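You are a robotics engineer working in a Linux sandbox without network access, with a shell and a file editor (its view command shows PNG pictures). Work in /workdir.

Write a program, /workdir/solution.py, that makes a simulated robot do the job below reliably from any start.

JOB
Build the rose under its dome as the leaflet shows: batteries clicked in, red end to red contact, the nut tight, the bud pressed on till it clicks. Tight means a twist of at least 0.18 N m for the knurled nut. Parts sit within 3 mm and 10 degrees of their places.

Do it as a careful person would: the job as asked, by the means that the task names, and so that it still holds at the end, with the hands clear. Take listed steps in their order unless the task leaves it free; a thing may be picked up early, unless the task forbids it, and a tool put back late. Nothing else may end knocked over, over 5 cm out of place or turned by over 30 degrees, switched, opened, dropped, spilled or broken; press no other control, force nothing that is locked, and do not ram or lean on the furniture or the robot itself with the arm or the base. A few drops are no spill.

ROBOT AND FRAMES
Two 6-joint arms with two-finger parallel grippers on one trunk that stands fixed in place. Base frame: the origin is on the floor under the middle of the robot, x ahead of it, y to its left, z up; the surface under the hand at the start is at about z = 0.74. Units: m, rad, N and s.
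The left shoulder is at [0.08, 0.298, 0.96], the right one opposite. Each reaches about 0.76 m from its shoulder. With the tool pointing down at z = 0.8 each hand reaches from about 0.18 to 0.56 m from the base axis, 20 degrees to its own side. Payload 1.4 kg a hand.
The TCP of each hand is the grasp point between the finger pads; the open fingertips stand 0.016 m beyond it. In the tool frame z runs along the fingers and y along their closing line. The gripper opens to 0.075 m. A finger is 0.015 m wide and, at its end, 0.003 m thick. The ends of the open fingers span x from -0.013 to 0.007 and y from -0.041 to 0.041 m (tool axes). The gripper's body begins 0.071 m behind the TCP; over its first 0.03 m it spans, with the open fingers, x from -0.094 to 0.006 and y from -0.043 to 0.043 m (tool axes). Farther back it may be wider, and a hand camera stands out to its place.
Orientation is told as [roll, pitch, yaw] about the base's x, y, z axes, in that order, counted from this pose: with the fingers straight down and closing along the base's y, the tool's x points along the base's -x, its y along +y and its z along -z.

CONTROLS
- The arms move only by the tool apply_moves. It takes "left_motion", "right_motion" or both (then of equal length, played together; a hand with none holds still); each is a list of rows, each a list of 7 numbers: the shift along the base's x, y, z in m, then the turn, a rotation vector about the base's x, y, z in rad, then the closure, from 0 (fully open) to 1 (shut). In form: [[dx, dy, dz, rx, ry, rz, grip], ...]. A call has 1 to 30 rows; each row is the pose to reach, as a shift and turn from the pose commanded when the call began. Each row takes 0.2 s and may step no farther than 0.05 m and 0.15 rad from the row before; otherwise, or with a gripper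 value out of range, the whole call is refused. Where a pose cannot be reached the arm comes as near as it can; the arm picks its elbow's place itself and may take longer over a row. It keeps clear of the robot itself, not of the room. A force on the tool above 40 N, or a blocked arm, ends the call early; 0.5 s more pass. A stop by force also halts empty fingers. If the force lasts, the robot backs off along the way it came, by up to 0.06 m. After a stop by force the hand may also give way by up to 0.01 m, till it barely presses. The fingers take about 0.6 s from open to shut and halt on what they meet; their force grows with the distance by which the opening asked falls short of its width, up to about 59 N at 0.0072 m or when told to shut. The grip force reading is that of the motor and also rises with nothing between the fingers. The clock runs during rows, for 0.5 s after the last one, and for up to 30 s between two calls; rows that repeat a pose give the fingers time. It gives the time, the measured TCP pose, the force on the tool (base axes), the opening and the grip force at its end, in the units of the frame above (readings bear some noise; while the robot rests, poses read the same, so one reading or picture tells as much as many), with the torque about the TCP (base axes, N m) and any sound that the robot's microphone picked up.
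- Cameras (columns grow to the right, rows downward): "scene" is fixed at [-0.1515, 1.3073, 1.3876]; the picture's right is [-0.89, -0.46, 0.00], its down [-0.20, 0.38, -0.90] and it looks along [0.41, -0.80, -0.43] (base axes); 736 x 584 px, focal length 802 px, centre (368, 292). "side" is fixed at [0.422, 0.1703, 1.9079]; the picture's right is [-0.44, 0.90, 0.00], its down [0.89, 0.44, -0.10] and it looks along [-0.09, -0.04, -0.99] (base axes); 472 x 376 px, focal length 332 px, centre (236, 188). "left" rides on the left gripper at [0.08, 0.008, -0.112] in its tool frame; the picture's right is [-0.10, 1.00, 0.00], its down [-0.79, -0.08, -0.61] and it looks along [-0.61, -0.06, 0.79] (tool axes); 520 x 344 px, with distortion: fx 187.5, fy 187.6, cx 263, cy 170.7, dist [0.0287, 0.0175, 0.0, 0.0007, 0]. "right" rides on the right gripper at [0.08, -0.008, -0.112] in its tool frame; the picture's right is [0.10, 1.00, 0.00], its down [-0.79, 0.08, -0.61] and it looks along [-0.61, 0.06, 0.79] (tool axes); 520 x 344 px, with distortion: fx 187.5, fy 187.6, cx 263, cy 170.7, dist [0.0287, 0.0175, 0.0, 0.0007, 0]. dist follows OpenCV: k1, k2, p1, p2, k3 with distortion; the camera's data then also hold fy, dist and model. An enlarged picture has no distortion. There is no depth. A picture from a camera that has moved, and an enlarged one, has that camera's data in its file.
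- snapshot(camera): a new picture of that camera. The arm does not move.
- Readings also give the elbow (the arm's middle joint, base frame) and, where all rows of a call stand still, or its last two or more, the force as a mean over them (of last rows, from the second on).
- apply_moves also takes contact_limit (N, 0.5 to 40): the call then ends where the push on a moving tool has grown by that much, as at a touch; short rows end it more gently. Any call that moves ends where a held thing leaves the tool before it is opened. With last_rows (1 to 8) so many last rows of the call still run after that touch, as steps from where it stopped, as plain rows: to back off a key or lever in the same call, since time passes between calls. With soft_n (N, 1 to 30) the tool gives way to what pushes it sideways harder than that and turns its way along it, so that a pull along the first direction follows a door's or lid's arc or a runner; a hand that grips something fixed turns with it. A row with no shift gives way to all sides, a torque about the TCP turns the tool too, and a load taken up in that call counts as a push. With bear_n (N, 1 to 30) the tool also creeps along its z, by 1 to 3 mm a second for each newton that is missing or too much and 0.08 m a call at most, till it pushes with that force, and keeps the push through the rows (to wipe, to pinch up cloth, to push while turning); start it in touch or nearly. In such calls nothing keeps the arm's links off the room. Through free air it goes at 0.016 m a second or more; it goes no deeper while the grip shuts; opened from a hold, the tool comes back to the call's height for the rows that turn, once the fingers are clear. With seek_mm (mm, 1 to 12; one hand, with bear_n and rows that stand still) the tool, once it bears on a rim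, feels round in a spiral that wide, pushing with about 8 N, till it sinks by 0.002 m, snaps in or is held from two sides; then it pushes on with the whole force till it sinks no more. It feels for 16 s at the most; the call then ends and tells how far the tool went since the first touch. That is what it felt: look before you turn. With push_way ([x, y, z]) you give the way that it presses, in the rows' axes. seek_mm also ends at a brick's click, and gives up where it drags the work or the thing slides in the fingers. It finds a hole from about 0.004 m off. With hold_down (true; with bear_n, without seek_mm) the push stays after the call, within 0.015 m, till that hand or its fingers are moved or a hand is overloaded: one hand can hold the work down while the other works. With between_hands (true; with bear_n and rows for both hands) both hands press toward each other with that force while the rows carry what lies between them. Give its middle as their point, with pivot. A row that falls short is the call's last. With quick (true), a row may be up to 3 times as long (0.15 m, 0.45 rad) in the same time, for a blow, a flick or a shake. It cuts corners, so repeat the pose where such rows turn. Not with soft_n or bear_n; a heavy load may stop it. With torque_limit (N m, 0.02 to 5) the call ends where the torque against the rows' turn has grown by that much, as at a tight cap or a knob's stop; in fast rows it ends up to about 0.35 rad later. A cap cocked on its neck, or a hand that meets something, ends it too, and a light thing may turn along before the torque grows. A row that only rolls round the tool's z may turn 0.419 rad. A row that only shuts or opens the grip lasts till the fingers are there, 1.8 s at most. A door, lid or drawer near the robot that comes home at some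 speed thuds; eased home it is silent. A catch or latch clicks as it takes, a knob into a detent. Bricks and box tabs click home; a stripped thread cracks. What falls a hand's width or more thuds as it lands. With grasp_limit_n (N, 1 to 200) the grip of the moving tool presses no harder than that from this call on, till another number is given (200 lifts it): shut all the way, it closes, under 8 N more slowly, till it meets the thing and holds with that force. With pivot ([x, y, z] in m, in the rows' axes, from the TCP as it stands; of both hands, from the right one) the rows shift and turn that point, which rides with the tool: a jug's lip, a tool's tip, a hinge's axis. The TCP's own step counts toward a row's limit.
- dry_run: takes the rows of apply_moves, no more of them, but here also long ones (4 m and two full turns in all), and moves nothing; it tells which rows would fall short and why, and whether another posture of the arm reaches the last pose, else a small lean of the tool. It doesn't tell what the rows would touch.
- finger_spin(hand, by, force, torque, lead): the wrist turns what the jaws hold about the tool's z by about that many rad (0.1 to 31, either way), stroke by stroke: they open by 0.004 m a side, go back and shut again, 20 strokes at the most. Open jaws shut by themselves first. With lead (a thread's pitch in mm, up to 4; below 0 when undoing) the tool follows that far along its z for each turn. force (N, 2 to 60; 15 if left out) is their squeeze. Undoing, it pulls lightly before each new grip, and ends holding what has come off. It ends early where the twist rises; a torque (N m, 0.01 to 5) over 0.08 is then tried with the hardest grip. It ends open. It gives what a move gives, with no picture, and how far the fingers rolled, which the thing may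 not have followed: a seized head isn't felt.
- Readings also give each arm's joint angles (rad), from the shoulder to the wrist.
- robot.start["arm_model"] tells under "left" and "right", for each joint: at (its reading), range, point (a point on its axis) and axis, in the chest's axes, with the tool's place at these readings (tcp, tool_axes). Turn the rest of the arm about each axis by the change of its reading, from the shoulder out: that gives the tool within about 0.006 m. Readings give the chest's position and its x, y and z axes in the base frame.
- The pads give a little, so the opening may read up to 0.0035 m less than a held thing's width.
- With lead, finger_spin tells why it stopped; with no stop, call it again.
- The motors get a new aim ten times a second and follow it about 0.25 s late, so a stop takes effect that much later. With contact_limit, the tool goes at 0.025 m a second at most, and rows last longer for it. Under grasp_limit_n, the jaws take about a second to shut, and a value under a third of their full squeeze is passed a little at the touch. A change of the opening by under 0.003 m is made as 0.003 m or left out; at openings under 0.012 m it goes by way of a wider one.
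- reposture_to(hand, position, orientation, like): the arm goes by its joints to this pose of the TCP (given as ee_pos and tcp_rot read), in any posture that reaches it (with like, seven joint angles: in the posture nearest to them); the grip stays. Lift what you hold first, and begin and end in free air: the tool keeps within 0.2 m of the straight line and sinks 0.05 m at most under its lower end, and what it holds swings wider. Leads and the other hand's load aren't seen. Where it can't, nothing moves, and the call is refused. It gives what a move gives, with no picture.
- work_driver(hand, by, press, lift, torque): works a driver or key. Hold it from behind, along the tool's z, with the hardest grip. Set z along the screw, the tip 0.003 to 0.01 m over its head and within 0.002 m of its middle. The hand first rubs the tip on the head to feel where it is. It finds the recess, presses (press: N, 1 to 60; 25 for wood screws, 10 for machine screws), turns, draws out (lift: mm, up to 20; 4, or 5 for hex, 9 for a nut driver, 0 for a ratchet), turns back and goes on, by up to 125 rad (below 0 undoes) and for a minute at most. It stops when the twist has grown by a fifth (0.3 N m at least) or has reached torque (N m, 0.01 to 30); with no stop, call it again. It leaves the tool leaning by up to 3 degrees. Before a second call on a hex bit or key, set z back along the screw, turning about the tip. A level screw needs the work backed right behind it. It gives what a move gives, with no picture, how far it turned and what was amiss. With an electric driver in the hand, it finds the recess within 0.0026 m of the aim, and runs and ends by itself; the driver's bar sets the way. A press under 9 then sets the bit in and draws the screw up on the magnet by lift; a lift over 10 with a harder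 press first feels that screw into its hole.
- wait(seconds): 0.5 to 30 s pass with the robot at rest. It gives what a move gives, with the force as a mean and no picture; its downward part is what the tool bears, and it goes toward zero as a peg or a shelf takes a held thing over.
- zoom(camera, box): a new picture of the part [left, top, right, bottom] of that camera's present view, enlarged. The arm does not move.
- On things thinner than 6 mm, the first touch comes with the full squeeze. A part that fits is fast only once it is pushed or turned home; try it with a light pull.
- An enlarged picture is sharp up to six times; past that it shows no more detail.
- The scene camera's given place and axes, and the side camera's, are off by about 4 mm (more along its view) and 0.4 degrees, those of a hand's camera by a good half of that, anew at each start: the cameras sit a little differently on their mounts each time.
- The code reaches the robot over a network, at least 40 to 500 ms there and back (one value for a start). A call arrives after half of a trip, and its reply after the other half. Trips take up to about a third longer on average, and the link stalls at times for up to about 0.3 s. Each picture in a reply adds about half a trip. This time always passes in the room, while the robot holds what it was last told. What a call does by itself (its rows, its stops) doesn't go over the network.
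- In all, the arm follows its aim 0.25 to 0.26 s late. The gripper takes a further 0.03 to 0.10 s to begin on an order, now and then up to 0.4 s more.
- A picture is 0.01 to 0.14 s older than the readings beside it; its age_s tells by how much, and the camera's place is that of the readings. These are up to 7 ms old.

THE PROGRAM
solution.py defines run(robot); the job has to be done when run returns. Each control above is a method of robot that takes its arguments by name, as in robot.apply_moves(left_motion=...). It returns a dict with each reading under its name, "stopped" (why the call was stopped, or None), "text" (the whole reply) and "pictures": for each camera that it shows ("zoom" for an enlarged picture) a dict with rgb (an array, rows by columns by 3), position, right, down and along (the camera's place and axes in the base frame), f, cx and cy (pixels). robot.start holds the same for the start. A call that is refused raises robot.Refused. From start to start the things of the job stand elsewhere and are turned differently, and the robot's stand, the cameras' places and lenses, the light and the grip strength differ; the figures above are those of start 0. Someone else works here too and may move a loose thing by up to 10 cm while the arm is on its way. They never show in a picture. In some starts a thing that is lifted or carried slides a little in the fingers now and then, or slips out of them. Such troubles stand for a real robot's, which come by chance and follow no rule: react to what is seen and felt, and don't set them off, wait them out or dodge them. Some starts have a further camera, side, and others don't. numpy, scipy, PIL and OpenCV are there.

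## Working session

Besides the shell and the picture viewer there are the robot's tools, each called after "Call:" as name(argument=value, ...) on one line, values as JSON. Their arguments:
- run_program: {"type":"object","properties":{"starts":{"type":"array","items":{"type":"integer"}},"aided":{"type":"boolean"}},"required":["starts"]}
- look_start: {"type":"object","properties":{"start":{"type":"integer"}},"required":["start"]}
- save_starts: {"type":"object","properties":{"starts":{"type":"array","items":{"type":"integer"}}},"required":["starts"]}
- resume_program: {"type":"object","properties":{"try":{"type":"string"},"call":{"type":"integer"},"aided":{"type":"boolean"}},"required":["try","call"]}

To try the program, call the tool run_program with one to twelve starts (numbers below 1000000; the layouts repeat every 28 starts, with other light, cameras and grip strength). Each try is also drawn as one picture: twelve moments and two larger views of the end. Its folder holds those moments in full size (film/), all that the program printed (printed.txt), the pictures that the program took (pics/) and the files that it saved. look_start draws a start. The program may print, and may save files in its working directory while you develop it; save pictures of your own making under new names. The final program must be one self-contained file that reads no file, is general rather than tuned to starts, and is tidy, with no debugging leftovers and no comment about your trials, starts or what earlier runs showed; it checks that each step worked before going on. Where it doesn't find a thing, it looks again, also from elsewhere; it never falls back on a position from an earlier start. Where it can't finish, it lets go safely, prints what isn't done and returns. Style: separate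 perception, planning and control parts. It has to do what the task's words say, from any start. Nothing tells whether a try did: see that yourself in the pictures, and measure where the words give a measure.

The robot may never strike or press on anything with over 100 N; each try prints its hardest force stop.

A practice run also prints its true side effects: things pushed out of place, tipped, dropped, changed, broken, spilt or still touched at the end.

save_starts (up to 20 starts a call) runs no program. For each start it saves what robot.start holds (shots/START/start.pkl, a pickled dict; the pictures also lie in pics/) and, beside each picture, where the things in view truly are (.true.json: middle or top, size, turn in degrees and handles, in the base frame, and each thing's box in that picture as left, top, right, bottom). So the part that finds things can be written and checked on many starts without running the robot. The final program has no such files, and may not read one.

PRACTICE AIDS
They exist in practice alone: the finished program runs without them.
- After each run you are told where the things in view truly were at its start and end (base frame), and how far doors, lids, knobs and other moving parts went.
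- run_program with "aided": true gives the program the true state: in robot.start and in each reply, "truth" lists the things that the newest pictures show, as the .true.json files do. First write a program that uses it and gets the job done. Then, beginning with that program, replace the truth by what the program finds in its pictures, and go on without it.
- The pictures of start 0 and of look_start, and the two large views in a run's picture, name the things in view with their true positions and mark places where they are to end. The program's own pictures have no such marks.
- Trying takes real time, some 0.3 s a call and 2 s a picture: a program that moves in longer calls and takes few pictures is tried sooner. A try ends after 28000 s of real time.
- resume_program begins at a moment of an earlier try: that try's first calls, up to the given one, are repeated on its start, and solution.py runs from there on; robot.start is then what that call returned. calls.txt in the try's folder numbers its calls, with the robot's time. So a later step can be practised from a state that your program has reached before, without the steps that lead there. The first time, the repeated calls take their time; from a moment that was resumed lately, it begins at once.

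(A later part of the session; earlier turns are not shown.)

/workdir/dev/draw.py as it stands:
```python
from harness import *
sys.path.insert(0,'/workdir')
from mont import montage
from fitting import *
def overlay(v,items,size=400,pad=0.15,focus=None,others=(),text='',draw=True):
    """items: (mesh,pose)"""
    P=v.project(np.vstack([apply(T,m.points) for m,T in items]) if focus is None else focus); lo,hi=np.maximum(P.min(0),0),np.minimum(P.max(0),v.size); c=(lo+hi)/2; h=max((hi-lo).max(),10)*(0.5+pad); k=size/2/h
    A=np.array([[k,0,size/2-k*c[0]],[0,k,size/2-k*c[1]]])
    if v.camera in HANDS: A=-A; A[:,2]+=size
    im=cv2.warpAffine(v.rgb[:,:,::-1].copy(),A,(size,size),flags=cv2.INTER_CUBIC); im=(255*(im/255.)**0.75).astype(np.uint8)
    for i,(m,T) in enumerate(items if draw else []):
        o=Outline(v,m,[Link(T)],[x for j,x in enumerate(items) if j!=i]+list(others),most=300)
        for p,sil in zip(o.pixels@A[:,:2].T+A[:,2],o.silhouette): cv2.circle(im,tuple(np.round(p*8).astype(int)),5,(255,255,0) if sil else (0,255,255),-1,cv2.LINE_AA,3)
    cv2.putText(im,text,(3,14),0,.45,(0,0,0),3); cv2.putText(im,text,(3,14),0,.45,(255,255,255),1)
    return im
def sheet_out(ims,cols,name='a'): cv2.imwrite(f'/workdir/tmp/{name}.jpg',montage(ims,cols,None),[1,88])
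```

```bash
cd /workdir; cat dev/devjob.py
```

```text
"""dev: notes with overlays, checkpoints"""
from draw import *
import job
from job import *
STATE={'rig':None,'n':0,'dir':'.'}
os.makedirs('looks',exist_ok=True) if os.getcwd().startswith('/workdir/runs') else None
def fmt(x):
    if isinstance(x,np.ndarray) and x.shape==(6,): return dfmt(x)
    if isinstance(x,np.ndarray): return str((x*1e3).round(1))
    if isinstance(x,(float,np.floating)): return '%.1f'%(x*1e3) if abs(x)<.3 else '%.1f'%x
    return str(x)
def dfmt(d): return '[%.1f %.1f %.1f %.0fdeg]'%(*d[:3]*1e3,np.linalg.norm(d[3:])/DEG)
def show(look,title):
    ims=[]
    for v in {s[0]:0 for s in look.fit.sightings}:
        out=[o for o in look.fit.outlines if o.view is v]; k=480/v.size[0]
        im=cv2.resize(v.rgb[:,:,::-1],None,fx=k,fy=k,interpolation=cv2.INTER_AREA); im=(255*(im/255.)**0.7).astype(np.uint8)
        for o in out:
            for p,m in zip(v.pixels(apply(o.placement(),o.points))[::2],o.matched[::2]): cv2.circle(im,tuple(np.round(((p+.5)*k-.5)*8).astype(int)),5,(255,255,0) if m>.5 else (255,0,255),-1,cv2.LINE_AA,3)
        im=np.ascontiguousarray(im[::-1,::-1] if v.camera in HANDS else im[30:-30]); cv2.putText(im,title,(3,14),0,.45,(0,0,0),3); cv2.putText(im,title,(3,14),0,.45,(255,255,255),1); ims.append(im)
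    for i,im in enumerate(ims): cv2.imwrite(f"{STATE['dir']}/looks/{STATE['rig'].robot.n:04d}_{STATE['n']:03d}_{i}.jpg",im)
    STATE['n']+=1
def note(*words):
    rig=STATE['rig']; out=[]; look=None
    if rig is None: return
    for w in words:
        if isinstance(w,Look): look=w
        elif isinstance(w,Thing) and look: L=look.links[w]; out.append(f'{w.kind.name} {look.agreement(w):.2f} d{dfmt(difference(L.pose@pose(w.kind.mesh.middle),L.expected@pose(w.kind.mesh.middle)))}')
        else: out.append(fmt(w))
    if look: out.append('/'.join(v.camera[:2] for v in {s[0]:0 for s in look.fit.sightings}))
    if look: show(look,f'{rig.robot.n} '+' '.join(o.split(' d[')[0] for o in out))
    line=f"[{rig.robot.n}] "+' '.join(out)
    with open(STATE['dir']+'/notes.txt','a') as f: f.write(' '.join(line.split())+'\n')
def save(obj,rig,name):
    robot=rig.robot; rig.robot=None; pickle.dump(obj,open(f"{STATE['dir']}/ck_{robot.n:04d}_{name}.pkl",'wb')); rig.robot=robot
def checkpoint(J,step):
    note('=====',step.name,'t=%.0f'%getattr(J.rig.robot,'t',0)); save(J,J.rig,step.name.replace(' ',''))
import bench as B
Rig.clicked=False
B.print=lambda *a:note(*[str(x) for x in a]) if STATE['rig'] else None
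for m in list(sys.modules.values()):
    if '/workdir/src' in str(getattr(m,'__file__','')): m.note=note; m.checkpoint=checkpoint
def restore(run,call): return pickle.load(open(glob.glob(f'{path_of(run)}/ck_{call:04d}_*')[0],'rb'))
def begin(robot):
    J=Job(Recorder(robot)); STATE['rig']=J.rig; save(J,J.rig,'start'); return J
def resume(robot,run,call):
    J=restore(run,call); J.rig.robot=Recorder(robot,call); STATE['rig']=J.rig; return J
def offline():
    os.makedirs('/workdir/tmp/off/looks',exist_ok=True); STATE['dir']='/workdir/tmp/off'; open('/workdir/tmp/off/notes.txt','w')
    for f in glob.glob('/workdir/tmp/off/looks/*')+glob.glob('/workdir/tmp/off/ck*'): os.remove(f)
def again(run,call):
    """offline: the state at a checkpoint, with the recorded replies to come"""
    J=restore(run,call); J.rig.robot=Replay(run,call); STATE['rig']=J.rig; offline(); return J
def lenient():
    """replay that passes over reposture calls which were not recorded, and skips recorded ones"""
    def regain(s,hand):
        r=s.robot
        if r.i+1<len(r.log) and r.log[r.i+1][1]=='reposture_to': s.call('reposture_to'); s.read([hand])
        s.arms[hand].command_known=True
    Rig.regain=regain
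def ck(run,name): return int(sorted(glob.glob(path_of(run)+f'/ck_*{name}*'))[0].split('ck_')[1][:4])
def inject(J,kinds,seed=0,late=False):
    """lets the part of each of these kinds fall once, somewhere on its way to the seat"""
    rng=np.random.default_rng(seed); kinds=list(kinds); plain=Rig.follow
    def follow(s,paths,speed=1.0,opening=None):
        hand=next(iter(paths)); load=J.hands.load(hand); arm=s.arms[hand]
        if load and load.kind in kinds and speed==1.0 and len(paths)==1:
            rows=arm.commands(arm.paced(paths[hand],speed))
            if len(rows)>=8:
                kinds.remove(load.kind); k=min(int(len(rows)*rng.uniform(.7 if late else .05,.95)),len(rows)-3); w=arm.width
                if k>24: s.play({hand:rows[:k-10]}); rows=rows[k-10:]; k=10
                rows=arm.within_limits(rows[:k+3]); R=[[*map(float,difference(r,arm.command)),1.0 if i<len(rows)-3 else float(max(0,1-(w+.02)/FULL_OPENING))] for i,r in enumerate(rows)]
                s.call('apply_moves',**{hand+'_motion':R}); arm.command=rows[-1]; s.read([hand]); s.shut(hand)
                note('DROP',load.kind.name,load.middle,s.reply.get('heard')); print('drop',load.kind.name,load.middle.round(3))
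                raise Trouble('dropped')
        plain(s,paths,speed,opening)
    Rig.follow=follow
def persist(J):
    """goes on after a step has been given up"""
    while J.steps_left():
        J.run()
        if J.steps_left():
            step=J.next_step()
            if step.kind in (STEM,CALYX,LEAF): break
            J.done.add(step.name)
```

Call:
run_program(starts=[43,45,46,47,48,49])

```text
start 43: the program ran to its end; ended at 1313 s after 766 calls; force stops 0; side effects: none; picture: runs/036_start43/film.png
truly, at the start (base frame, m): dome base middle [0.463, -0.162, 0.767], turned -91.0 degrees; battery cover middle [0.321, -0.466, 0.747], turned 54.0 degrees; rose stem middle [0.48, -0.022, 0.799], turned -104.0 degrees; rose leaf middle [0.403, 0.127, 0.757], turned -109.0 degrees; rose leaf middle [0.273, -0.015, 0.745], turned 101.0 degrees; rose leaf middle [0.405, 0.049, 0.757], turned 98.0 degrees; rose calyx middle [0.281, 0.059, 0.75], turned 3.0 degrees; outer petal middle [0.643, 0.194, 0.744], turned -47.0 degrees; outer petal middle [0.438, 0.298, 0.744], turned 157.0 degrees; outer petal middle [0.379, -0.221, 0.744], turned 161.0 degrees; outer petal middle [0.575, -0.136, 0.744], turned -7.0 degrees; large petal ring middle [0.525, 0.276, 0.76], turned 135.0 degrees; small petal ring middle [0.614, -0.214, 0.757], turned 34.0 degrees; clear dome middle [0.504, -0.423, 0.831], turned 93.0 degrees; battery middle [0.292, -0.134, 0.747], turned 112.0 degrees; battery middle [0.395, -0.27, 0.755], turned 163.0 degrees
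truly, at the end (base frame, m): dome base middle [0.463, -0.162, 0.767], turned -91.0 degrees; battery cover middle [0.463, -0.162, 0.777], turned 170.0 degrees; rose stem middle [0.464, -0.162, 0.826], turned -91.0 degrees; rose leaf middle [0.464, -0.184, 0.833], turned -91.0 degrees; rose leaf middle [0.442, -0.162, 0.805], turned 179.0 degrees; rose leaf middle [0.464, -0.141, 0.819], turned 89.0 degrees; rose calyx middle [0.465, -0.162, 0.845], turned -180.0 degrees; outer petal middle [0.465, -0.19, 0.869], turned -90.0 degrees; outer petal middle [0.493, -0.161, 0.869], turned 0.0 degrees; outer petal middle [0.465, -0.134, 0.869], turned 90.0 degrees; outer petal middle [0.437, -0.161, 0.869], turned -180.0 degrees; large petal ring middle [0.466, -0.162, 0.875], turned 57.0 degrees; small petal ring middle [0.466, -0.162, 0.882], turned 0.0 degrees; clear dome middle [0.464, -0.163, 0.861], turned 130.0 degrees; battery middle [0.492, -0.163, 0.761], turned -92.0 degrees; battery middle [0.434, -0.161, 0.761], turned -92.0 degrees
The rose stands under its dome.

start 45: the program ran to its end; ended at 973 s after 655 calls; force stops 0; side effects: none; picture: runs/036_start45/film.png
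truly, at the start (base frame, m): dome base middle [0.456, -0.109, 0.767], turned -88.0 degrees; battery cover middle [0.377, -0.409, 0.747], turned -96.0 degrees; rose stem middle [0.475, 0.033, 0.799], turned -91.0 degrees; rose leaf middle [0.416, 0.209, 0.75], turned -131.0 degrees; rose leaf middle [0.288, 0.152, 0.75], turned 13.0 degrees; rose leaf middle [0.315, -0.105, 0.751], turned 155.0 degrees; rose calyx middle [0.271, 0.032, 0.75], turned -128.0 degrees; outer petal middle [0.605, 0.277, 0.744], turned -83.0 degrees; outer petal middle [0.544, 0.307, 0.744], turned 109.0 degrees; outer petal middle [0.366, 0.342, 0.744], turned -22.0 degrees; outer petal middle [0.551, -0.242, 0.744], turned 52.0 degrees; large petal ring middle [0.596, 0.025, 0.76], turned 29.0 degrees; small petal ring middle [0.59, 0.3, 0.757], turned 105.0 degrees; clear dome middle [0.54, -0.445, 0.831], turned 65.0 degrees; battery middle [0.502, -0.233, 0.747], turned -173.0 degrees; battery middle [0.301, -0.035, 0.747], turned -8.0 degrees
truly, at the end (base frame, m): dome base middle [0.456, -0.109, 0.767], turned -88.0 degrees; battery cover middle [0.456, -0.109, 0.777], turned -51.0 degrees; rose stem middle [0.456, -0.109, 0.826], turned -88.0 degrees; rose leaf middle [0.435, -0.11, 0.805], turned -178.0 degrees; rose leaf middle [0.456, -0.088, 0.819], turned 91.0 degrees; rose leaf middle [0.457, -0.131, 0.833], turned -89.0 degrees; rose calyx middle [0.456, -0.109, 0.845], turned -88.0 degrees; outer petal middle [0.456, -0.081, 0.869], turned 92.0 degrees; outer petal middle [0.544, 0.307, 0.744], turned 109.0 degrees; outer petal middle [0.458, -0.137, 0.869], turned -88.0 degrees; outer petal middle [0.484, -0.108, 0.869], turned 2.0 degrees; large petal ring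 middle [0.596, 0.025, 0.76], turned 29.0 degrees; small petal ring middle [0.588, 0.303, 0.757], turned 102.0 degrees; clear dome middle [0.54, -0.445, 0.831], turned 65.0 degrees; battery middle [0.485, -0.108, 0.761], turned -88.0 degrees; battery middle [0.427, -0.11, 0.761], turned -89.0 degrees
left petal: something is in the way of the left hand
left petal: the petal is not where it was
front petal: no hand can pick up the petal
front petal: no hand can pick up the petal
front petal: no hand can pick up the petal
front petal: no hand can pick up the petal
front petal: no hand can pick up the petal
front petal: no hand can pick up the petal
front petal: no hand can pick up the petal
Not done: front petal, large ring, small ring, bud, dome

start 46: the program ran to its end; ended at 1032 s after 773 calls; force stops 0; side effects: none; picture: runs/036_start46/film.png
truly, at the start (base frame, m): dome base middle [0.481, -0.203, 0.767], turned -168.0 degrees; battery cover middle [0.372, -0.523, 0.747], turned -168.0 degrees; rose stem middle [0.488, -0.065, 0.799], turned -90.0 degrees; rose leaf middle [0.362, -0.027, 0.757], turned -161.0 degrees; rose leaf middle [0.275, -0.065, 0.745], turned -32.0 degrees; rose leaf middle [0.393, 0.212, 0.745], turned -177.0 degrees; rose calyx middle [0.316, -0.246, 0.75], turned 90.0 degrees; outer petal middle [0.606, 0.043, 0.744], turned -150.0 degrees; outer petal middle [0.639, 0.167, 0.744], turned 97.0 degrees; outer petal middle [0.67, -0.153, 0.744], turned 170.0 degrees; outer petal middle [0.44, -0.01, 0.744], turned -69.0 degrees; large petal ring middle [0.666, 0.151, 0.76], turned -2.0 degrees; small petal ring middle [0.662, 0.04, 0.757], turned 116.0 degrees; clear dome middle [0.542, -0.492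, 0.831], turned -179.0 degrees; battery middle [0.566, -0.32, 0.747], turned -173.0 degrees; battery middle [0.482, -0.399, 0.747], turned -163.0 degrees
truly, at the end (base frame, m): dome base middle [0.481, -0.204, 0.767], turned -168.0 degrees; battery cover middle [0.481, -0.203, 0.777], turned 114.0 degrees; rose stem middle [0.481, -0.203, 0.826], turned -78.0 degrees; rose leaf middle [0.477, -0.182, 0.805], turned 101.0 degrees; rose leaf middle [0.502, -0.199, 0.819], turned 12.0 degrees; rose leaf middle [0.46, -0.208, 0.833], turned -168.0 degrees; rose calyx middle [0.481, -0.204, 0.845], turned 102.0 degrees; outer petal middle [0.474, -0.177, 0.869], turned 102.0 degrees; outer petal middle [0.454, -0.209, 0.869], turned -168.0 degrees; outer petal middle [0.486, -0.231, 0.869], turned -78.0 degrees; outer petal middle [0.509, -0.198, 0.869], turned 12.0 degrees; large petal ring middle [0.481, -0.204, 0.875], turned -44.0 degrees; small petal ring middle [0.482, -0.203, 0.882], turned 122.0 degrees; clear dome middle [0.479, -0.204, 0.861], turned -168.0 degrees; battery middle [0.487, -0.232, 0.761], turned -168.0 degrees; battery middle [0.475, -0.175, 0.761], turned -168.0 degrees
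left petal: the fingers missed the petal
back petal: the fingers missed the petal
large ring: the large ring is not where it was
The rose stands under its dome.

start 47: the program ran to its end; ended at 1780 s after 1479 calls; force stops 0; side effects: none; picture: runs/036_start47/film.png
truly, at the start (base frame, m): dome base middle [0.461, -0.204, 0.767], turned -93.0 degrees; battery cover middle [0.374, -0.516, 0.747], turned 12.0 degrees; rose stem middle [0.485, -0.081, 0.799], turned -85.0 degrees; rose leaf middle [0.285, -0.147, 0.745], turned -168.0 degrees; rose leaf middle [0.433, 0.073, 0.749], turned 93.0 degrees; rose leaf middle [0.621, -0.053, 0.745], turned -95.0 degrees; rose calyx middle [0.644, 0.198, 0.75], turned -21.0 degrees; outer petal middle [0.71, 0.027, 0.744], turned 172.0 degrees; outer petal middle [0.704, 0.144, 0.744], turned -98.0 degrees; outer petal middle [0.567, 0.186, 0.744], turned 120.0 degrees; outer petal middle [0.516, -0.28, 0.744], turned -100.0 degrees; large petal ring middle [0.49, 0.112, 0.776], turned 101.0 degrees; small petal ring middle [0.509, 0.222, 0.757], turned 167.0 degrees; clear dome middle [0.571, -0.512, 0.831], turned 16.0 degrees; battery middle [0.617, -0.192, 0.747], turned 55.0 degrees; battery middle [0.458, -0.394, 0.747], turned -35.0 degrees
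truly, at the end (base frame, m): dome base middle [0.461, -0.204, 0.767], turned -93.0 degrees; battery cover middle [0.374, -0.516, 0.747], turned 12.0 degrees; rose stem middle [0.485, -0.081, 0.799], turned -85.0 degrees; rose leaf middle [0.285, -0.147, 0.745], turned -168.0 degrees; rose leaf middle [0.433, 0.073, 0.749], turned 93.0 degrees; rose leaf middle [0.621, -0.053, 0.745], turned -95.0 degrees; rose calyx middle [0.644, 0.198, 0.75], turned -21.0 degrees; outer petal middle [0.71, 0.027, 0.744], turned 172.0 degrees; outer petal middle [0.704, 0.144, 0.744], turned -98.0 degrees; outer petal middle [0.567, 0.186, 0.744], turned 120.0 degrees; outer petal middle [0.516, -0.28, 0.744], turned -100.0 degrees; large petal ring middle [0.49, 0.112, 0.776], turned 101.0 degrees; small petal ring middle [0.509, 0.222, 0.757], turned 167.0 degrees; clear dome middle [0.571, -0.512, 0.831], turned 16.0 degrees; battery middle [0.617, -0.192, 0.747], turned 55.0 degrees; battery middle [0.458, -0.394, 0.747], turned -35.0 degrees
back battery: the battery is not to be found
back battery: the battery is not to be found
back battery: the battery is not to be found
back battery: the battery is not to be found
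back battery: the battery is not to be found
back battery: the battery is not to be found
back battery: the battery is not to be found
Not done: front battery, back battery, cover, nut, stem, front leaf, left leaf, right leaf, calyx, right petal, back petal, left petal, front petal, large ring, small ring, bud, dome

start 48: the program ran to its end; ended at 1124 s after 837 calls; force stops 0; side effects: none; picture: runs/036_start48/film.png
truly, at the start (base frame, m): dome base middle [0.476, 0.084, 0.767], turned -95.0 degrees; battery cover middle [0.428, -0.226, 0.747], turned 98.0 degrees; rose stem middle [0.497, 0.256, 0.799], turned -96.0 degrees; rose leaf middle [0.573, 0.545, 0.745], turned 12.0 degrees; rose leaf middle [0.391, 0.552, 0.745], turned 91.0 degrees; rose leaf middle [0.423, 0.301, 0.757], turned -68.0 degrees; rose calyx middle [0.27, 0.303, 0.75], turned 16.0 degrees; outer petal middle [0.277, 0.523, 0.744], turned -69.0 degrees; outer petal middle [0.646, 0.468, 0.744], turned -70.0 degrees; outer petal middle [0.539, 0.192, 0.744], turned 20.0 degrees; outer petal middle [0.32, 0.068, 0.744], turned 64.0 degrees; large petal ring middle [0.55, 0.43, 0.776], turned 2.0 degrees; small petal ring middle [0.626, 0.161, 0.757], turned -35.0 degrees; clear dome middle [0.612, -0.199, 0.831], turned 82.0 degrees; battery middle [0.291, 0.204, 0.747], turned -102.0 degrees; battery middle [0.513, -0.054, 0.747], turned -13.0 degrees
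truly, at the end (base frame, m): dome base middle [0.475, 0.083, 0.767], turned -96.0 degrees; battery cover middle [0.475, 0.082, 0.777], turned -164.0 degrees; rose stem middle [0.476, 0.082, 0.826], turned -99.0 degrees; rose leaf middle [0.473, 0.061, 0.833], turned -98.0 degrees; rose leaf middle [0.479, 0.104, 0.819], turned 82.0 degrees; rose leaf middle [0.454, 0.085, 0.805], turned 173.0 degrees; rose calyx middle [0.477, 0.082, 0.845], turned -100.0 degrees; outer petal middle [0.472, 0.055, 0.869], turned -100.0 degrees; outer petal middle [0.449, 0.087, 0.869], turned 170.0 degrees; outer petal middle [0.481, 0.11, 0.869], turned 80.0 degrees; outer petal middle [0.504, 0.078, 0.869], turned -10.0 degrees; large petal ring middle [0.476, 0.082, 0.875], turned 82.0 degrees; small petal ring middle [0.477, 0.082, 0.882], turned -28.0 degrees; clear dome middle [0.476, 0.082, 0.861], turned 89.0 degrees; battery middle [0.504, 0.079, 0.761], turned -96.0 degrees; battery middle [0.447, 0.086, 0.761], turned -97.0 degrees
The rose stands under its dome.

start 49: the program ran to its end; ended at 1225 s after 773 calls; force stops 0; side effects: none; picture: runs/036_start49/film.png
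truly, at the start (base frame, m): dome base middle [0.369, -0.202, 0.767], turned 108.0 degrees; battery cover middle [0.321, -0.499, 0.747], turned -93.0 degrees; rose stem middle [0.488, -0.065, 0.799], turned -90.0 degrees; rose leaf middle [0.294, 0.039, 0.75], turned -15.0 degrees; rose leaf middle [0.418, 0.095, 0.75], turned 128.0 degrees; rose leaf middle [0.386, -0.004, 0.757], turned -172.0 degrees; rose calyx middle [0.671, 0.125, 0.75], turned -47.0 degrees; outer petal middle [0.496, 0.199, 0.744], turned 142.0 degrees; outer petal middle [0.608, 0.002, 0.744], turned 46.0 degrees; outer petal middle [0.583, -0.242, 0.744], turned 17.0 degrees; outer petal middle [0.525, -0.256, 0.744], turned 41.0 degrees; large petal ring middle [0.357, 0.245, 0.76], turned 44.0 degrees; small petal ring middle [0.595, -0.132, 0.757], turned -7.0 degrees; clear dome middle [0.574, -0.499, 0.831], turned 25.0 degrees; battery middle [0.502, -0.198, 0.747], turned -104.0 degrees; battery middle [0.431, -0.526, 0.747], turned -171.0 degrees
truly, at the end (base frame, m): dome base middle [0.369, -0.202, 0.767], turned 108.0 degrees; battery cover middle [0.369, -0.203, 0.777], turned 15.0 degrees; rose stem middle [0.369, -0.202, 0.826], turned -71.0 degrees; rose leaf middle [0.389, -0.195, 0.805], turned 18.0 degrees; rose leaf middle [0.362, -0.182, 0.833], turned 109.0 degrees; rose leaf middle [0.375, -0.223, 0.819], turned -71.0 degrees; rose calyx middle [0.369, -0.202, 0.845], turned -71.0 degrees; outer petal middle [0.378, -0.229, 0.869], turned -71.0 degrees; outer petal middle [0.343, -0.211, 0.869], turned -161.0 degrees; outer petal middle [0.36, -0.176, 0.869], turned 109.0 degrees; outer petal middle [0.395, -0.193, 0.869], turned 19.0 degrees; large petal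 ring middle [0.368, -0.202, 0.875], turned -21.0 degrees; small petal ring middle [0.369, -0.203, 0.882], turned -44.0 degrees; clear dome middle [0.368, -0.203, 0.861], turned 70.0 degrees; battery middle [0.396, -0.193, 0.761], turned 108.0 degrees; battery middle [0.341, -0.211, 0.761], turned 108.0 degrees
left petal: something is in the way of the right hand
bud: something is in the way of the left hand
bud: something is in the way of the left hand
The rose stands under its dome.
```

```bash
cd /workdir; cat src/job.py src/scout.py src/survey.py
```

```text
import collections
import cv2
import numpy as np
from geometry import *
from kinematics import *
from shapes import *
from calibration import *
from control import *
from cameras import *
from leaflet import *
from planner import *
from survey import *
from sight import *
from skills import *
from fitter import *
from screwing import *
from scout import *

# ----------------------------------------------------------------------------
# The leaflet's steps in turn, each checked and tried again if need be.
# ----------------------------------------------------------------------------
TRIES = 7
SETBACKS = (Trouble, ArithmeticError, LookupError, ValueError, cv2.error)


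class Job:
    def __init__(self, robot):
        calibration = Calibration()
        self.rig, self.models = Rig(robot, calibration.arms), calibration.arms
        cameras = Cameras(self.rig, calibration)
        self.bench = first_look(self.rig, cameras)
        self.sight = Sight(self.rig, cameras, self.bench)
        self.hands = Hands(self.rig, self.sight, self.bench)
        self.scout = Scout(self.hands)
        self.fitted, self.done, self.strays = {}, set(), []

    def planner(self, thing, step):
        return Planner(self.models, self.bench, thing, step)

    def on_base(self, thing):
        return np.linalg.norm((thing.middle - self.bench.of(BASE)[0].middle)[:2]) < 0.07

    def fell_home(self, step, thing):
        """Whether a part that was lost over the base is seen in or just off its seat; it is then booked as it lies."""
        base = self.bench.of(BASE)[0]
        seats, lost = step.seat @ thing.kind.turns, thing.pose
        thing.place = seats[turn_angles(base.pose @ seats, lost).argmin()]
        thing.put_on(self.bench.of(step.target)[0], base.pose @ thing.place)
        self.fitted[step.name] = thing
        look, seated = self.inspect(step, self.scout.views_of_base())
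        if not seated:
            self.unfit(step.name, thing.holder.pose @ look.links[thing].pose if look.agreement(thing) > LIKELY else lost)
        return look.agreement(thing) > LIKELY

    def take_stock(self, step):
        """Finds again whatever has been moved or lost, and what is needed for a step."""
        self.strays += [thing for thing in self.scout.moved_things() if thing not in self.strays]
        while self.strays:
            thing = self.strays.pop()
            if thing in self.bench.things and thing.holder is None and not (
                    thing.kind is step.kind and step.name not in self.fitted and self.on_base(thing) and self.fell_home(step, thing)):
                self.scout.search(thing.kind, thing)
        for needed in (BASE, step.kind):
            if self.bench.lacks(needed) and not self.scout.search(needed):
                raise Trouble(f"the {needed.name} is not to be found")

    def plan_pick(self, step):
        """The planner of the handiest part for a step, and its move. One that lies amiss on the base comes first.

        Proper grasps go before makeshift ones and those before dragging, until they have failed twice.
        """
        things = [thing for thing in self.bench.of(step.kind) if thing.holder is None]
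        planners = [self.planner(thing, step) for thing in list(filter(self.on_base, things)) or things]
        ways = [Planner.pick, Planner.snatch, Planner.drag]
        for rank in range(len(ways)):
            plans = [(planner, move) for planner in planners
                     if (move := ways[(rank + len(planner.thing.failures) // 2) % len(ways)](planner, planner.thing.pose))]
            if plans:
                return min(plans, key=lambda plan: plan[1].cost + len(plan[0].thing.failures))
        raise Trouble(f"no hand can pick up the {step.kind.name}")

    def pick_up(self, step):
        for _ in range(6):
            planner, move = self.plan_pick(step)
            thing, spin = planner.thing, inverse(planner.thing.pose) @ move.part
            note("PLAN", step.name, move.hand, "%.1f" % move.cost, np.arccos(-move.tool[2, 2]) / DEG + 1, "w", move.grasp.width, "makeshift" * (move.grasp not in planner.grasps), move.shift)  # dev
            thing.failures += (move.tool,)
            look = self.hands.approach(thing, move)
            confirmed = planner.confirm(move, thing.pose @ spin)
            if confirmed and move.shift is None:
                return self.hands.pick(thing, confirmed, look, max(LIFT, step.entry * self.on_base(thing)))
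            if confirmed:
                self.hands.drag(thing, confirmed, look, move.shift)
        raise Trouble(f"there is no room for the fingers at the {step.kind.name}")

    def fetch(self, step):
        """Gets a part into a hand that can seat it; gives the part and that hand's move."""
        for _ in range(7):
            if not any(map(self.hands.load, HANDS)):
                self.pick_up(step)
            thing = next(filter(None, map(self.hands.load, HANDS)))
            planner, hand, held = self.planner(thing, step), thing.holder.hand, self.hands.held(thing)
            if move := planner.seat(hand, held):
                note("seat", "%.1f" % move.cost, np.arccos(-move.tool[2, 2]) / DEG + 1, move.release)  # dev
                return thing, move
            if move := planner.handover(hand, held):
                self.hands.hand_over(thing, move)
            elif move := planner.stage(hand, held):
                note("stage", move.part[:3, 3])  # dev
                self.hands.set_down(thing, move)
            elif move := planner.turn_over(hand, held):
                note("turn over")  # dev
                self.hands.hand_over(thing, move)
            else:
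                self.put_away(step)
        raise Trouble(f"no hand can seat the {step.name}")

    def inspect(self, step, views):
        """Looks for a part in and above its seat; gives the look, and whether it has the part in the seat."""
        thing = self.fitted[step.name]
        seat = inverse(thing.holder.place) @ thing.place
        higher = [shifted(seat, height * UP) for height in np.arange(6 * MM, step.mouth + 6 * MM, 6 * MM)]
        doubts = {**neighbour_doubts(self.bench, thing.holder, thing.middle), thing: loose(thing.kind, 2.5 * MM, 4 * DEG)}
        look = self.sight.locate(views, thing, doubts, higher)
        found = look.links[thing].pose
        miss = apply(found, thing.kind.mesh.middle) - apply(seat, thing.kind.mesh.middle)
        note("raw", miss)  # dev
        miss[2] -= np.clip(miss[2], 0, 0 if thing.clicked else step.leeway)
        near = np.linalg.norm(miss[:2]) < step.tolerance and abs(miss[2]) < 3.5 * MM
        lean = turn_angles(found, seat) if thing.kind.symmetry in (1, 4) else np.arccos(min(1, found[:3, 2] @ seat[:3, 2]))
        note("CHECK", look, thing, thing.holder, miss, "%.0f" % (lean / DEG))  # dev
        return look, look.agreement(thing) > LIKELY and near and lean < 10 * DEG

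    def unfit(self, name, transform):
        """Counts a part as loose again."""
        thing = self.fitted.pop(name)
        thing.put_on(None, transform)
        thing.clicked = False
        self.done.discard(name)
        return thing

    def audit(self, views):
        """Strikes off the parts that these views show to be gone from their seats."""
        for name, thing in reversed(list(self.fitted.items())):
            look = self.sight.examine(views, built_doubts(thing))
            share, count = look.fit.agreement(look.links[thing])
            note("audit", name, "%.2f" % share, count)  # dev
            if share < 0.25 and count > 150 and not any(other.holder is thing for other in self.fitted.values()):
                self.strays.append(self.unfit(name, thing.pose))

    def check(self, step, hand):
        """Makes sure that a part that was let go is in its seat; one that is seen nowhere else is taken to be."""
        thing = self.fitted[step.name]
        marks, points = marks_on(thing), box(thing.middle, thing.kind.mesh.radius + 0.01)
        look, seated = self.inspect(step, self.sight.pictures(hand, marks, points, 2))
        if not seated:
            views = self.scout.views_round(marks, box(thing.middle, thing.kind.mesh.radius + 0.03), 2)
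            look, seated = self.inspect(step, views)
        if seated:
            look.adopt()
        elif look.misplaced(thing):
            raise Missing(self.bench.of(BASE)[0])
        elif look.agreement(thing) > LIKELY:
            self.unfit(step.name, thing.holder.pose @ look.links[thing].pose)
        else:
            self.audit(views)
            if step.name in self.fitted and self.scout.lies_elsewhere(thing):
                self.bench.things.remove(self.unfit(step.name, thing.pose))
        if step.name not in self.fitted:
            raise Trouble("it is not in its seat")

    def recover(self, step):
        """Gets the hands clear after trouble, and finds out whether they still hold anything."""
        for hand in HANDS:
            thing, arm = self.hands.load(hand), self.rig.arms[hand]
            gripping = arm.closure == 1 and arm.width > EMPTY
            if gripping and not thing:
                self.rig.open_to(hand, arm.width + 12 * MM)
            if gripping or thing:
                self.hands.rise(hand, 0.04)
            self.rig.regain(hand)
            if thing and not self.hands.check_hold(thing):
                self.put_away(step)
                raise Missing(thing)

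    def put_away(self, step):
        for thing in filter(None, map(self.hands.load, HANDS)):
            move = self.planner(thing, step).put_away(thing.holder.hand, self.hands.held(thing), thing.pose)
            if move:
                self.hands.set_down(thing, move)

    def click_in(self, step):
        thing = self.fitted[step.name]
        move = self.planner(thing, step).press()
        if not move:
            raise Trouble("no hand can press it home")
        note("poke", move.hand, "%.1f" % move.cost, np.arccos(-move.tool[2, 2]) / DEG + 1)  # dev
        press_home(self.hands, thing, move)
        self.check(step, move.hand)
        if not thing.clicked:
            raise Trouble("it does not click")

    def carry_out(self, step):
        hand = HANDS[0]
        if step.name not in self.fitted:
            thing, move = self.fetch(step)
            hand = move.hand
            (Covering if step.kind is DOME else Insertion)(self.hands, thing, step, self.bench.of(step.target)[0], move).run()
            self.fitted[step.name] = thing
        self.check(step, hand)
        if step.kind is NUT:
            Screwing(self.hands, self.fitted[step.name], self.bench.of(BASE)[0]).run()
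        if step.clicks and not self.fitted[step.name].clicked:
            self.click_in(step)
        self.done.add(step.name)
        self.rig.clicked = False

    def steps_left(self):
        return [step for step in STEPS if step.name not in self.done]

    def next_step(self):
        steps = self.steps_left()
        alike = [step for step in steps if step.kind is steps[0].kind]
        begun = [step for step in alike if step.name in self.fitted]
        if begun:
            return begun[0]
        if steps[0].kind in IN_ANY_ORDER and self.bench.of(BASE):
            return hardest_first(self.models, self.bench, alike)[0]
        return steps[0]

    def stand_down(self, step):
        """Sets down what is held and takes the hands clear."""
        for action in (lambda: self.put_away(step), *[lambda hand=hand: self.hands.park(hand) for hand in HANDS]):
            try:
                action()
            except SETBACKS as trouble:
                print(trouble)

    def run(self):
        failures, step, troubled = collections.Counter(), None, False
        while self.steps_left() and max(failures.values(), default=0) < TRIES:
            try:
                if troubled:
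                    self.recover(step)
                step = self.next_step()
                self.take_stock(step)
                self.carry_out(step)
                troubled = False
                checkpoint(self, step)  # dev
            except SETBACKS as trouble:
                print(f"{step.name}: {trouble}")
                isinstance(trouble, Trouble) or print(__import__("traceback").format_exc())  # dev
                note("TROUBLE", str(trouble))  # dev
                self.strays += [trouble.thing] if isinstance(trouble, Missing) else []
                failures[step.name] += 1
                troubled = True
        self.stand_down(step)
        left = [step.name for step in self.steps_left()]
        print("Not done: " + ", ".join(left) if left else "The rose stands under its dome.")


def checkpoint(job, step):  # dev
    pass  # dev


def run(robot):
    Job(robot).run()
import numpy as np
from geometry import *
from kinematics import *
from shapes import *
from spotting import *
from bench import *
from control import *
from sight import *
from skills import *
from survey import *

# ----------------------------------------------------------------------------
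# Noticing that things have moved, and finding them again.
# ----------------------------------------------------------------------------
STRAY = 0.14


class Scout:
    def __init__(self, hands):
        self.hands, self.rig, self.bench, self.sight = hands, hands.rig, hands.bench, hands.sight
        self.cameras, self.shown = self.sight.cameras, {}

    def colour_shares(self, view, thing):
        """How surely each point on a thing shows in its own colour; nan where it is hidden."""
        mesh = thing.kind.mesh
        points, faces = mesh.scatter(max(3 * MM, mesh.radius / 20))
        solid = mesh.colours[faces] != GLASS
        points, colours = apply(thing.pose, points[solid]), mesh.colours[faces[solid]]
        clear = view.shows(points) & ~meets(view, points, [other.shape for other in self.bench.things], 3 * MM)[0]
        shares = view.palette(view.sample(view.project(points)[None])[0])[np.arange(len(points)), colours]
        return np.where(clear, shares, np.nan)

    def moved_things(self):
        """The loose things that have lost their colour in a fixed camera's picture since they last showed in it."""
        view, moved = self.cameras.take("scene"), []
        for thing in self.bench.things:
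            if thing.holder is None and thing.kind is not LEAFLET:
                shares = self.colour_shares(view, thing)
                place, before = self.shown.get(thing, (thing.middle, shares))
                if np.linalg.norm(place - thing.middle) > 4 * MM:
                    place, before = thing.middle, shares
                both = np.isfinite(shares + before)
                if before[both].sum() > max(4, 0.2 * np.nansum(before)) and shares[both].sum() < 0.55 * before[both].sum():
                    note("moved", thing.kind.name, "%.1f %.1f" % (before[both].sum(), shares[both].sum()))  # dev
                    moved.append(thing)
                self.shown[thing] = place, np.where(np.isfinite(shares), shares, before)
        return moved

    def empty_hands(self):
        return [hand for hand in HANDS if not self.hands.load(hand)]

    def views_round(self, marks, points, count):
        """Pictures of these points from so many lookouts of each empty hand, and from the fixed cameras."""
        views = []
        for hand in self.empty_hands():
            self.hands.rise(hand)
            self.hands.park(hand)
        for hand in self.empty_hands():
            for _ in range(count):
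                if self.hands.post(hand, marks, [view.pose[:3, 3] for view in views], -0.1):
                    views += filter(None, [self.cameras.enlarge(hand, points)])
            self.hands.park(hand)
        return views + list(filter(None, [self.cameras.enlarge(camera, points) for camera in self.cameras.fixed]))

    def views_of_bench(self, swing):
        """The first round of pictures again, with the arms swung aside by this angle."""
        views = []
        for hand in self.empty_hands():
            for posture in SURVEY_POSTURES + swing * np.eye(6)[0]:
                if self.hands.travel(hand, posture):
                    views += self.cameras.beyond_fingers(hand)
            self.hands.park(hand)
        return views + [view for camera in self.cameras.fixed for view in self.cameras.tiles(camera, BENCH, 2.6)]

    def take_in(self, views, low, high, lost=None):
        """Brings the bench up to date with what these views show of a stretch of it."""
        bench, bases = self.bench, self.bench.of(BASE)
        self.cameras.calibration.pin(views)
        before = list(bench.things)
        bench.drop_unseen(views, low, high, lost)
        chart = Chart(views, low, high)
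        bench.find_flat_things(chart)
        bench.find_tall_things(chart)
        bench.find_small_parts(chart)
        for thing in bench.of(BASE) + bench.of(CALYX):
            if thing not in before:
                thing.pose = spun_to_marks(thing.kind, thing.pose, best_views(views, thing.middle, thing.kind.mesh.radius, 8))
        for old in bases:
            for new in bench.of(BASE):
                old.pose = new.pose
                bench.things.remove(new)
            bench.things.append(old)
        for thing in bench.things:  # dev
            if thing not in before:  # dev
                note("found", thing.kind.name, "%.2f" % thing.agreement, thing.middle, thing.kind.unrest(thing.pose) / DEG + 1)  # dev

    def views_of_base(self):
        base = self.bench.of(BASE)[0]
        return self.views_round(marks_on(base) + 0.02 * UP, np.vstack([box(base.middle, 0.09), base.middle + 0.14 * UP]), 3)

    def search_base(self, kind):
        if self.bench.lacks(kind) and self.bench.of(BASE) and kind is not DOME:
            middle, views = self.bench.of(BASE)[0].middle[:2], self.views_of_base()
            self.cameras.calibration.pin(views)
            self.bench.find_on_base(kind, Chart(views, middle - 0.09, middle + 0.09))
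            for thing in self.bench.of(kind):  # dev
                note("on base?", thing.kind.name, "%.2f" % thing.agreement, thing.middle)  # dev

    def search(self, kind, lost=None):
        """Looks round where a thing was lost, on the base and over the whole bench; tells whether all of this kind are found."""
        if lost:
            spot = np.r_[lost.middle[:2], TABLE_HEIGHT + 0.01]
            marks = spot + np.stack(np.meshgrid(*[np.linspace(-0.07, 0.07, 5)] * 2, [0]), -1).reshape(-1, 3)
            reach = STRAY + (kind.mesh.radius if kind in UPRIGHT else 0)
            points = np.vstack([box(spot, reach)[[0, 1, 3, 4]], spot + 2 * kind.mesh.middle])
            self.take_in(self.views_round(marks, points, 3), spot[:2] - reach, spot[:2] + reach, lost)
        for swing in (0.0, 0.15):
            self.search_base(kind)
            if self.bench.lacks(kind):
                self.take_in(self.views_of_bench(swing), BENCH_LOW, BENCH_HIGH)
        return not self.bench.lacks(kind)

    def lies_elsewhere(self, thing):
        """Whether one more loose thing of a built-in part's kind turns up, and not in that part's place."""
        self.bench.things.remove(thing)
        try:
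            self.search(thing.kind, thing)
        finally:
            self.bench.things = [other for other in self.bench.things
                                 if other.kind is not thing.kind or np.linalg.norm(other.middle - thing.middle) > 4 * MM] + [thing]
        return len(self.bench.of(thing.kind)) > thing.kind.count
import numpy as np
from geometry import *
from kinematics import *
from shapes import *
from bench import *
from planner import *

# ----------------------------------------------------------------------------
# The first round of pictures, from high above the bench.
# ----------------------------------------------------------------------------
SURVEY_POSTURES = np.array([
    [-0.18, -0.01, 1.93, 1.37, 0.99, 0.40], [-0.39, 0.69, 0.65, 1.40, 1.09, 1.48], [0.93, -0.93, 2.29, 1.19, 2.24, 1.56],
    [0.66, -0.30, 2.07, 0.85, 1.58, 0.56], [-0.46, -0.10, 1.88, 1.20, 1.01, -1.23], [-1.34, -0.21, 2.05, 0.71, 0.76, -1.86],
    [-1.09, 0.17, 1.64, 1.04, 0.91, -1.77], [-0.40, 0.80, 0.66, 1.37, 1.18, -1.84], [0.07, 0.44, 1.45, 0.91, 2.19, -1.94],
    [0.50, 0.10, 0.95, 1.39, 1.32, -1.02], [0.09, 0.44, 1.25, 1.29, 0.99, -1.61], [0.13, 0.15, 1.79, 0.50, 1.07, -0.57]])
BENCH = np.stack(np.meshgrid(np.arange(0.18, 0.81, 0.03), np.arange(-0.66, 0.76, 0.03), [TABLE_HEIGHT + 0.01]), -1).reshape(-1, 3)


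def survey(rig, cameras):
    """Gives the pictures for the calibration, all pictures of the bench, and those of each hand's own fingers."""
    whole, enlarged, fingers = [], [], {}
    for arm in rig.arms.values():
        arm.closure = 0.8
    for index, posture in enumerate(SURVEY_POSTURES):
        rig.follow({hand: [posture] for hand in HANDS})
        for hand in HANDS:
            rig.regain(hand)
            whole.append(cameras.take(hand))
            enlarged += cameras.beyond_fingers(hand)
            if index == 0:
                fingers[hand] = [whole[-1], cameras.enlarge(hand, apply(rig.arms[hand].pose, [[0, 0, 0.03], [0, 0, -0.065]]))]
    rig.follow({hand: [PARKED] for hand in HANDS})
    for camera in cameras.fixed:
        whole += [cameras.take(camera)] + cameras.tiles(camera, BENCH, 2.6)
    return whole, whole + enlarged, fingers


def calibrate(cameras, whole, views, fingers):
    """Finds the arms' errors and the cameras' places; gives how many features each hand's pictures shared."""
    calibration = cameras.calibration
    cameras.balance([view for view in views if view.camera not in HANDS or view not in whole])
    for view in whole + sum(fingers.values(), []):
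        view.palette = cameras.palettes[view.camera]
    for hand in HANDS:
        calibration.seat_camera(hand, fingers[hand])
    calibration.place(whole)
    for view in whole:
        calibration.add(view)
    return calibration.solve()


def first_look(rig, cameras):
    """Calibrates the robot and finds what is on the bench."""
    whole, views, fingers = survey(rig, cameras)
    calibration, bench = cameras.calibration, Bench()
    calibrate(cameras, whole, views, fingers)
    calibration.pin(views)
    chart = Chart(views, BENCH_LOW, BENCH_HIGH)
    bench.find_table(chart)
    calibration.level(bench.find_flat_things(chart))
    calibration.pin(views)
    chart = Chart(views, BENCH_LOW, BENCH_HIGH)
    bench.find_leaflet(calibration.points, views)
    bench.find_tall_things(chart)
    bench.find_small_parts(chart)
    for thing in bench.of(BASE) + bench.of(CALYX):
        thing.pose = spun_to_marks(thing.kind, thing.pose, best_views(views, thing.middle, thing.kind.mesh.radius, 8))
    calibration.views = calibration.features = calibration.links = []
    return bench
```

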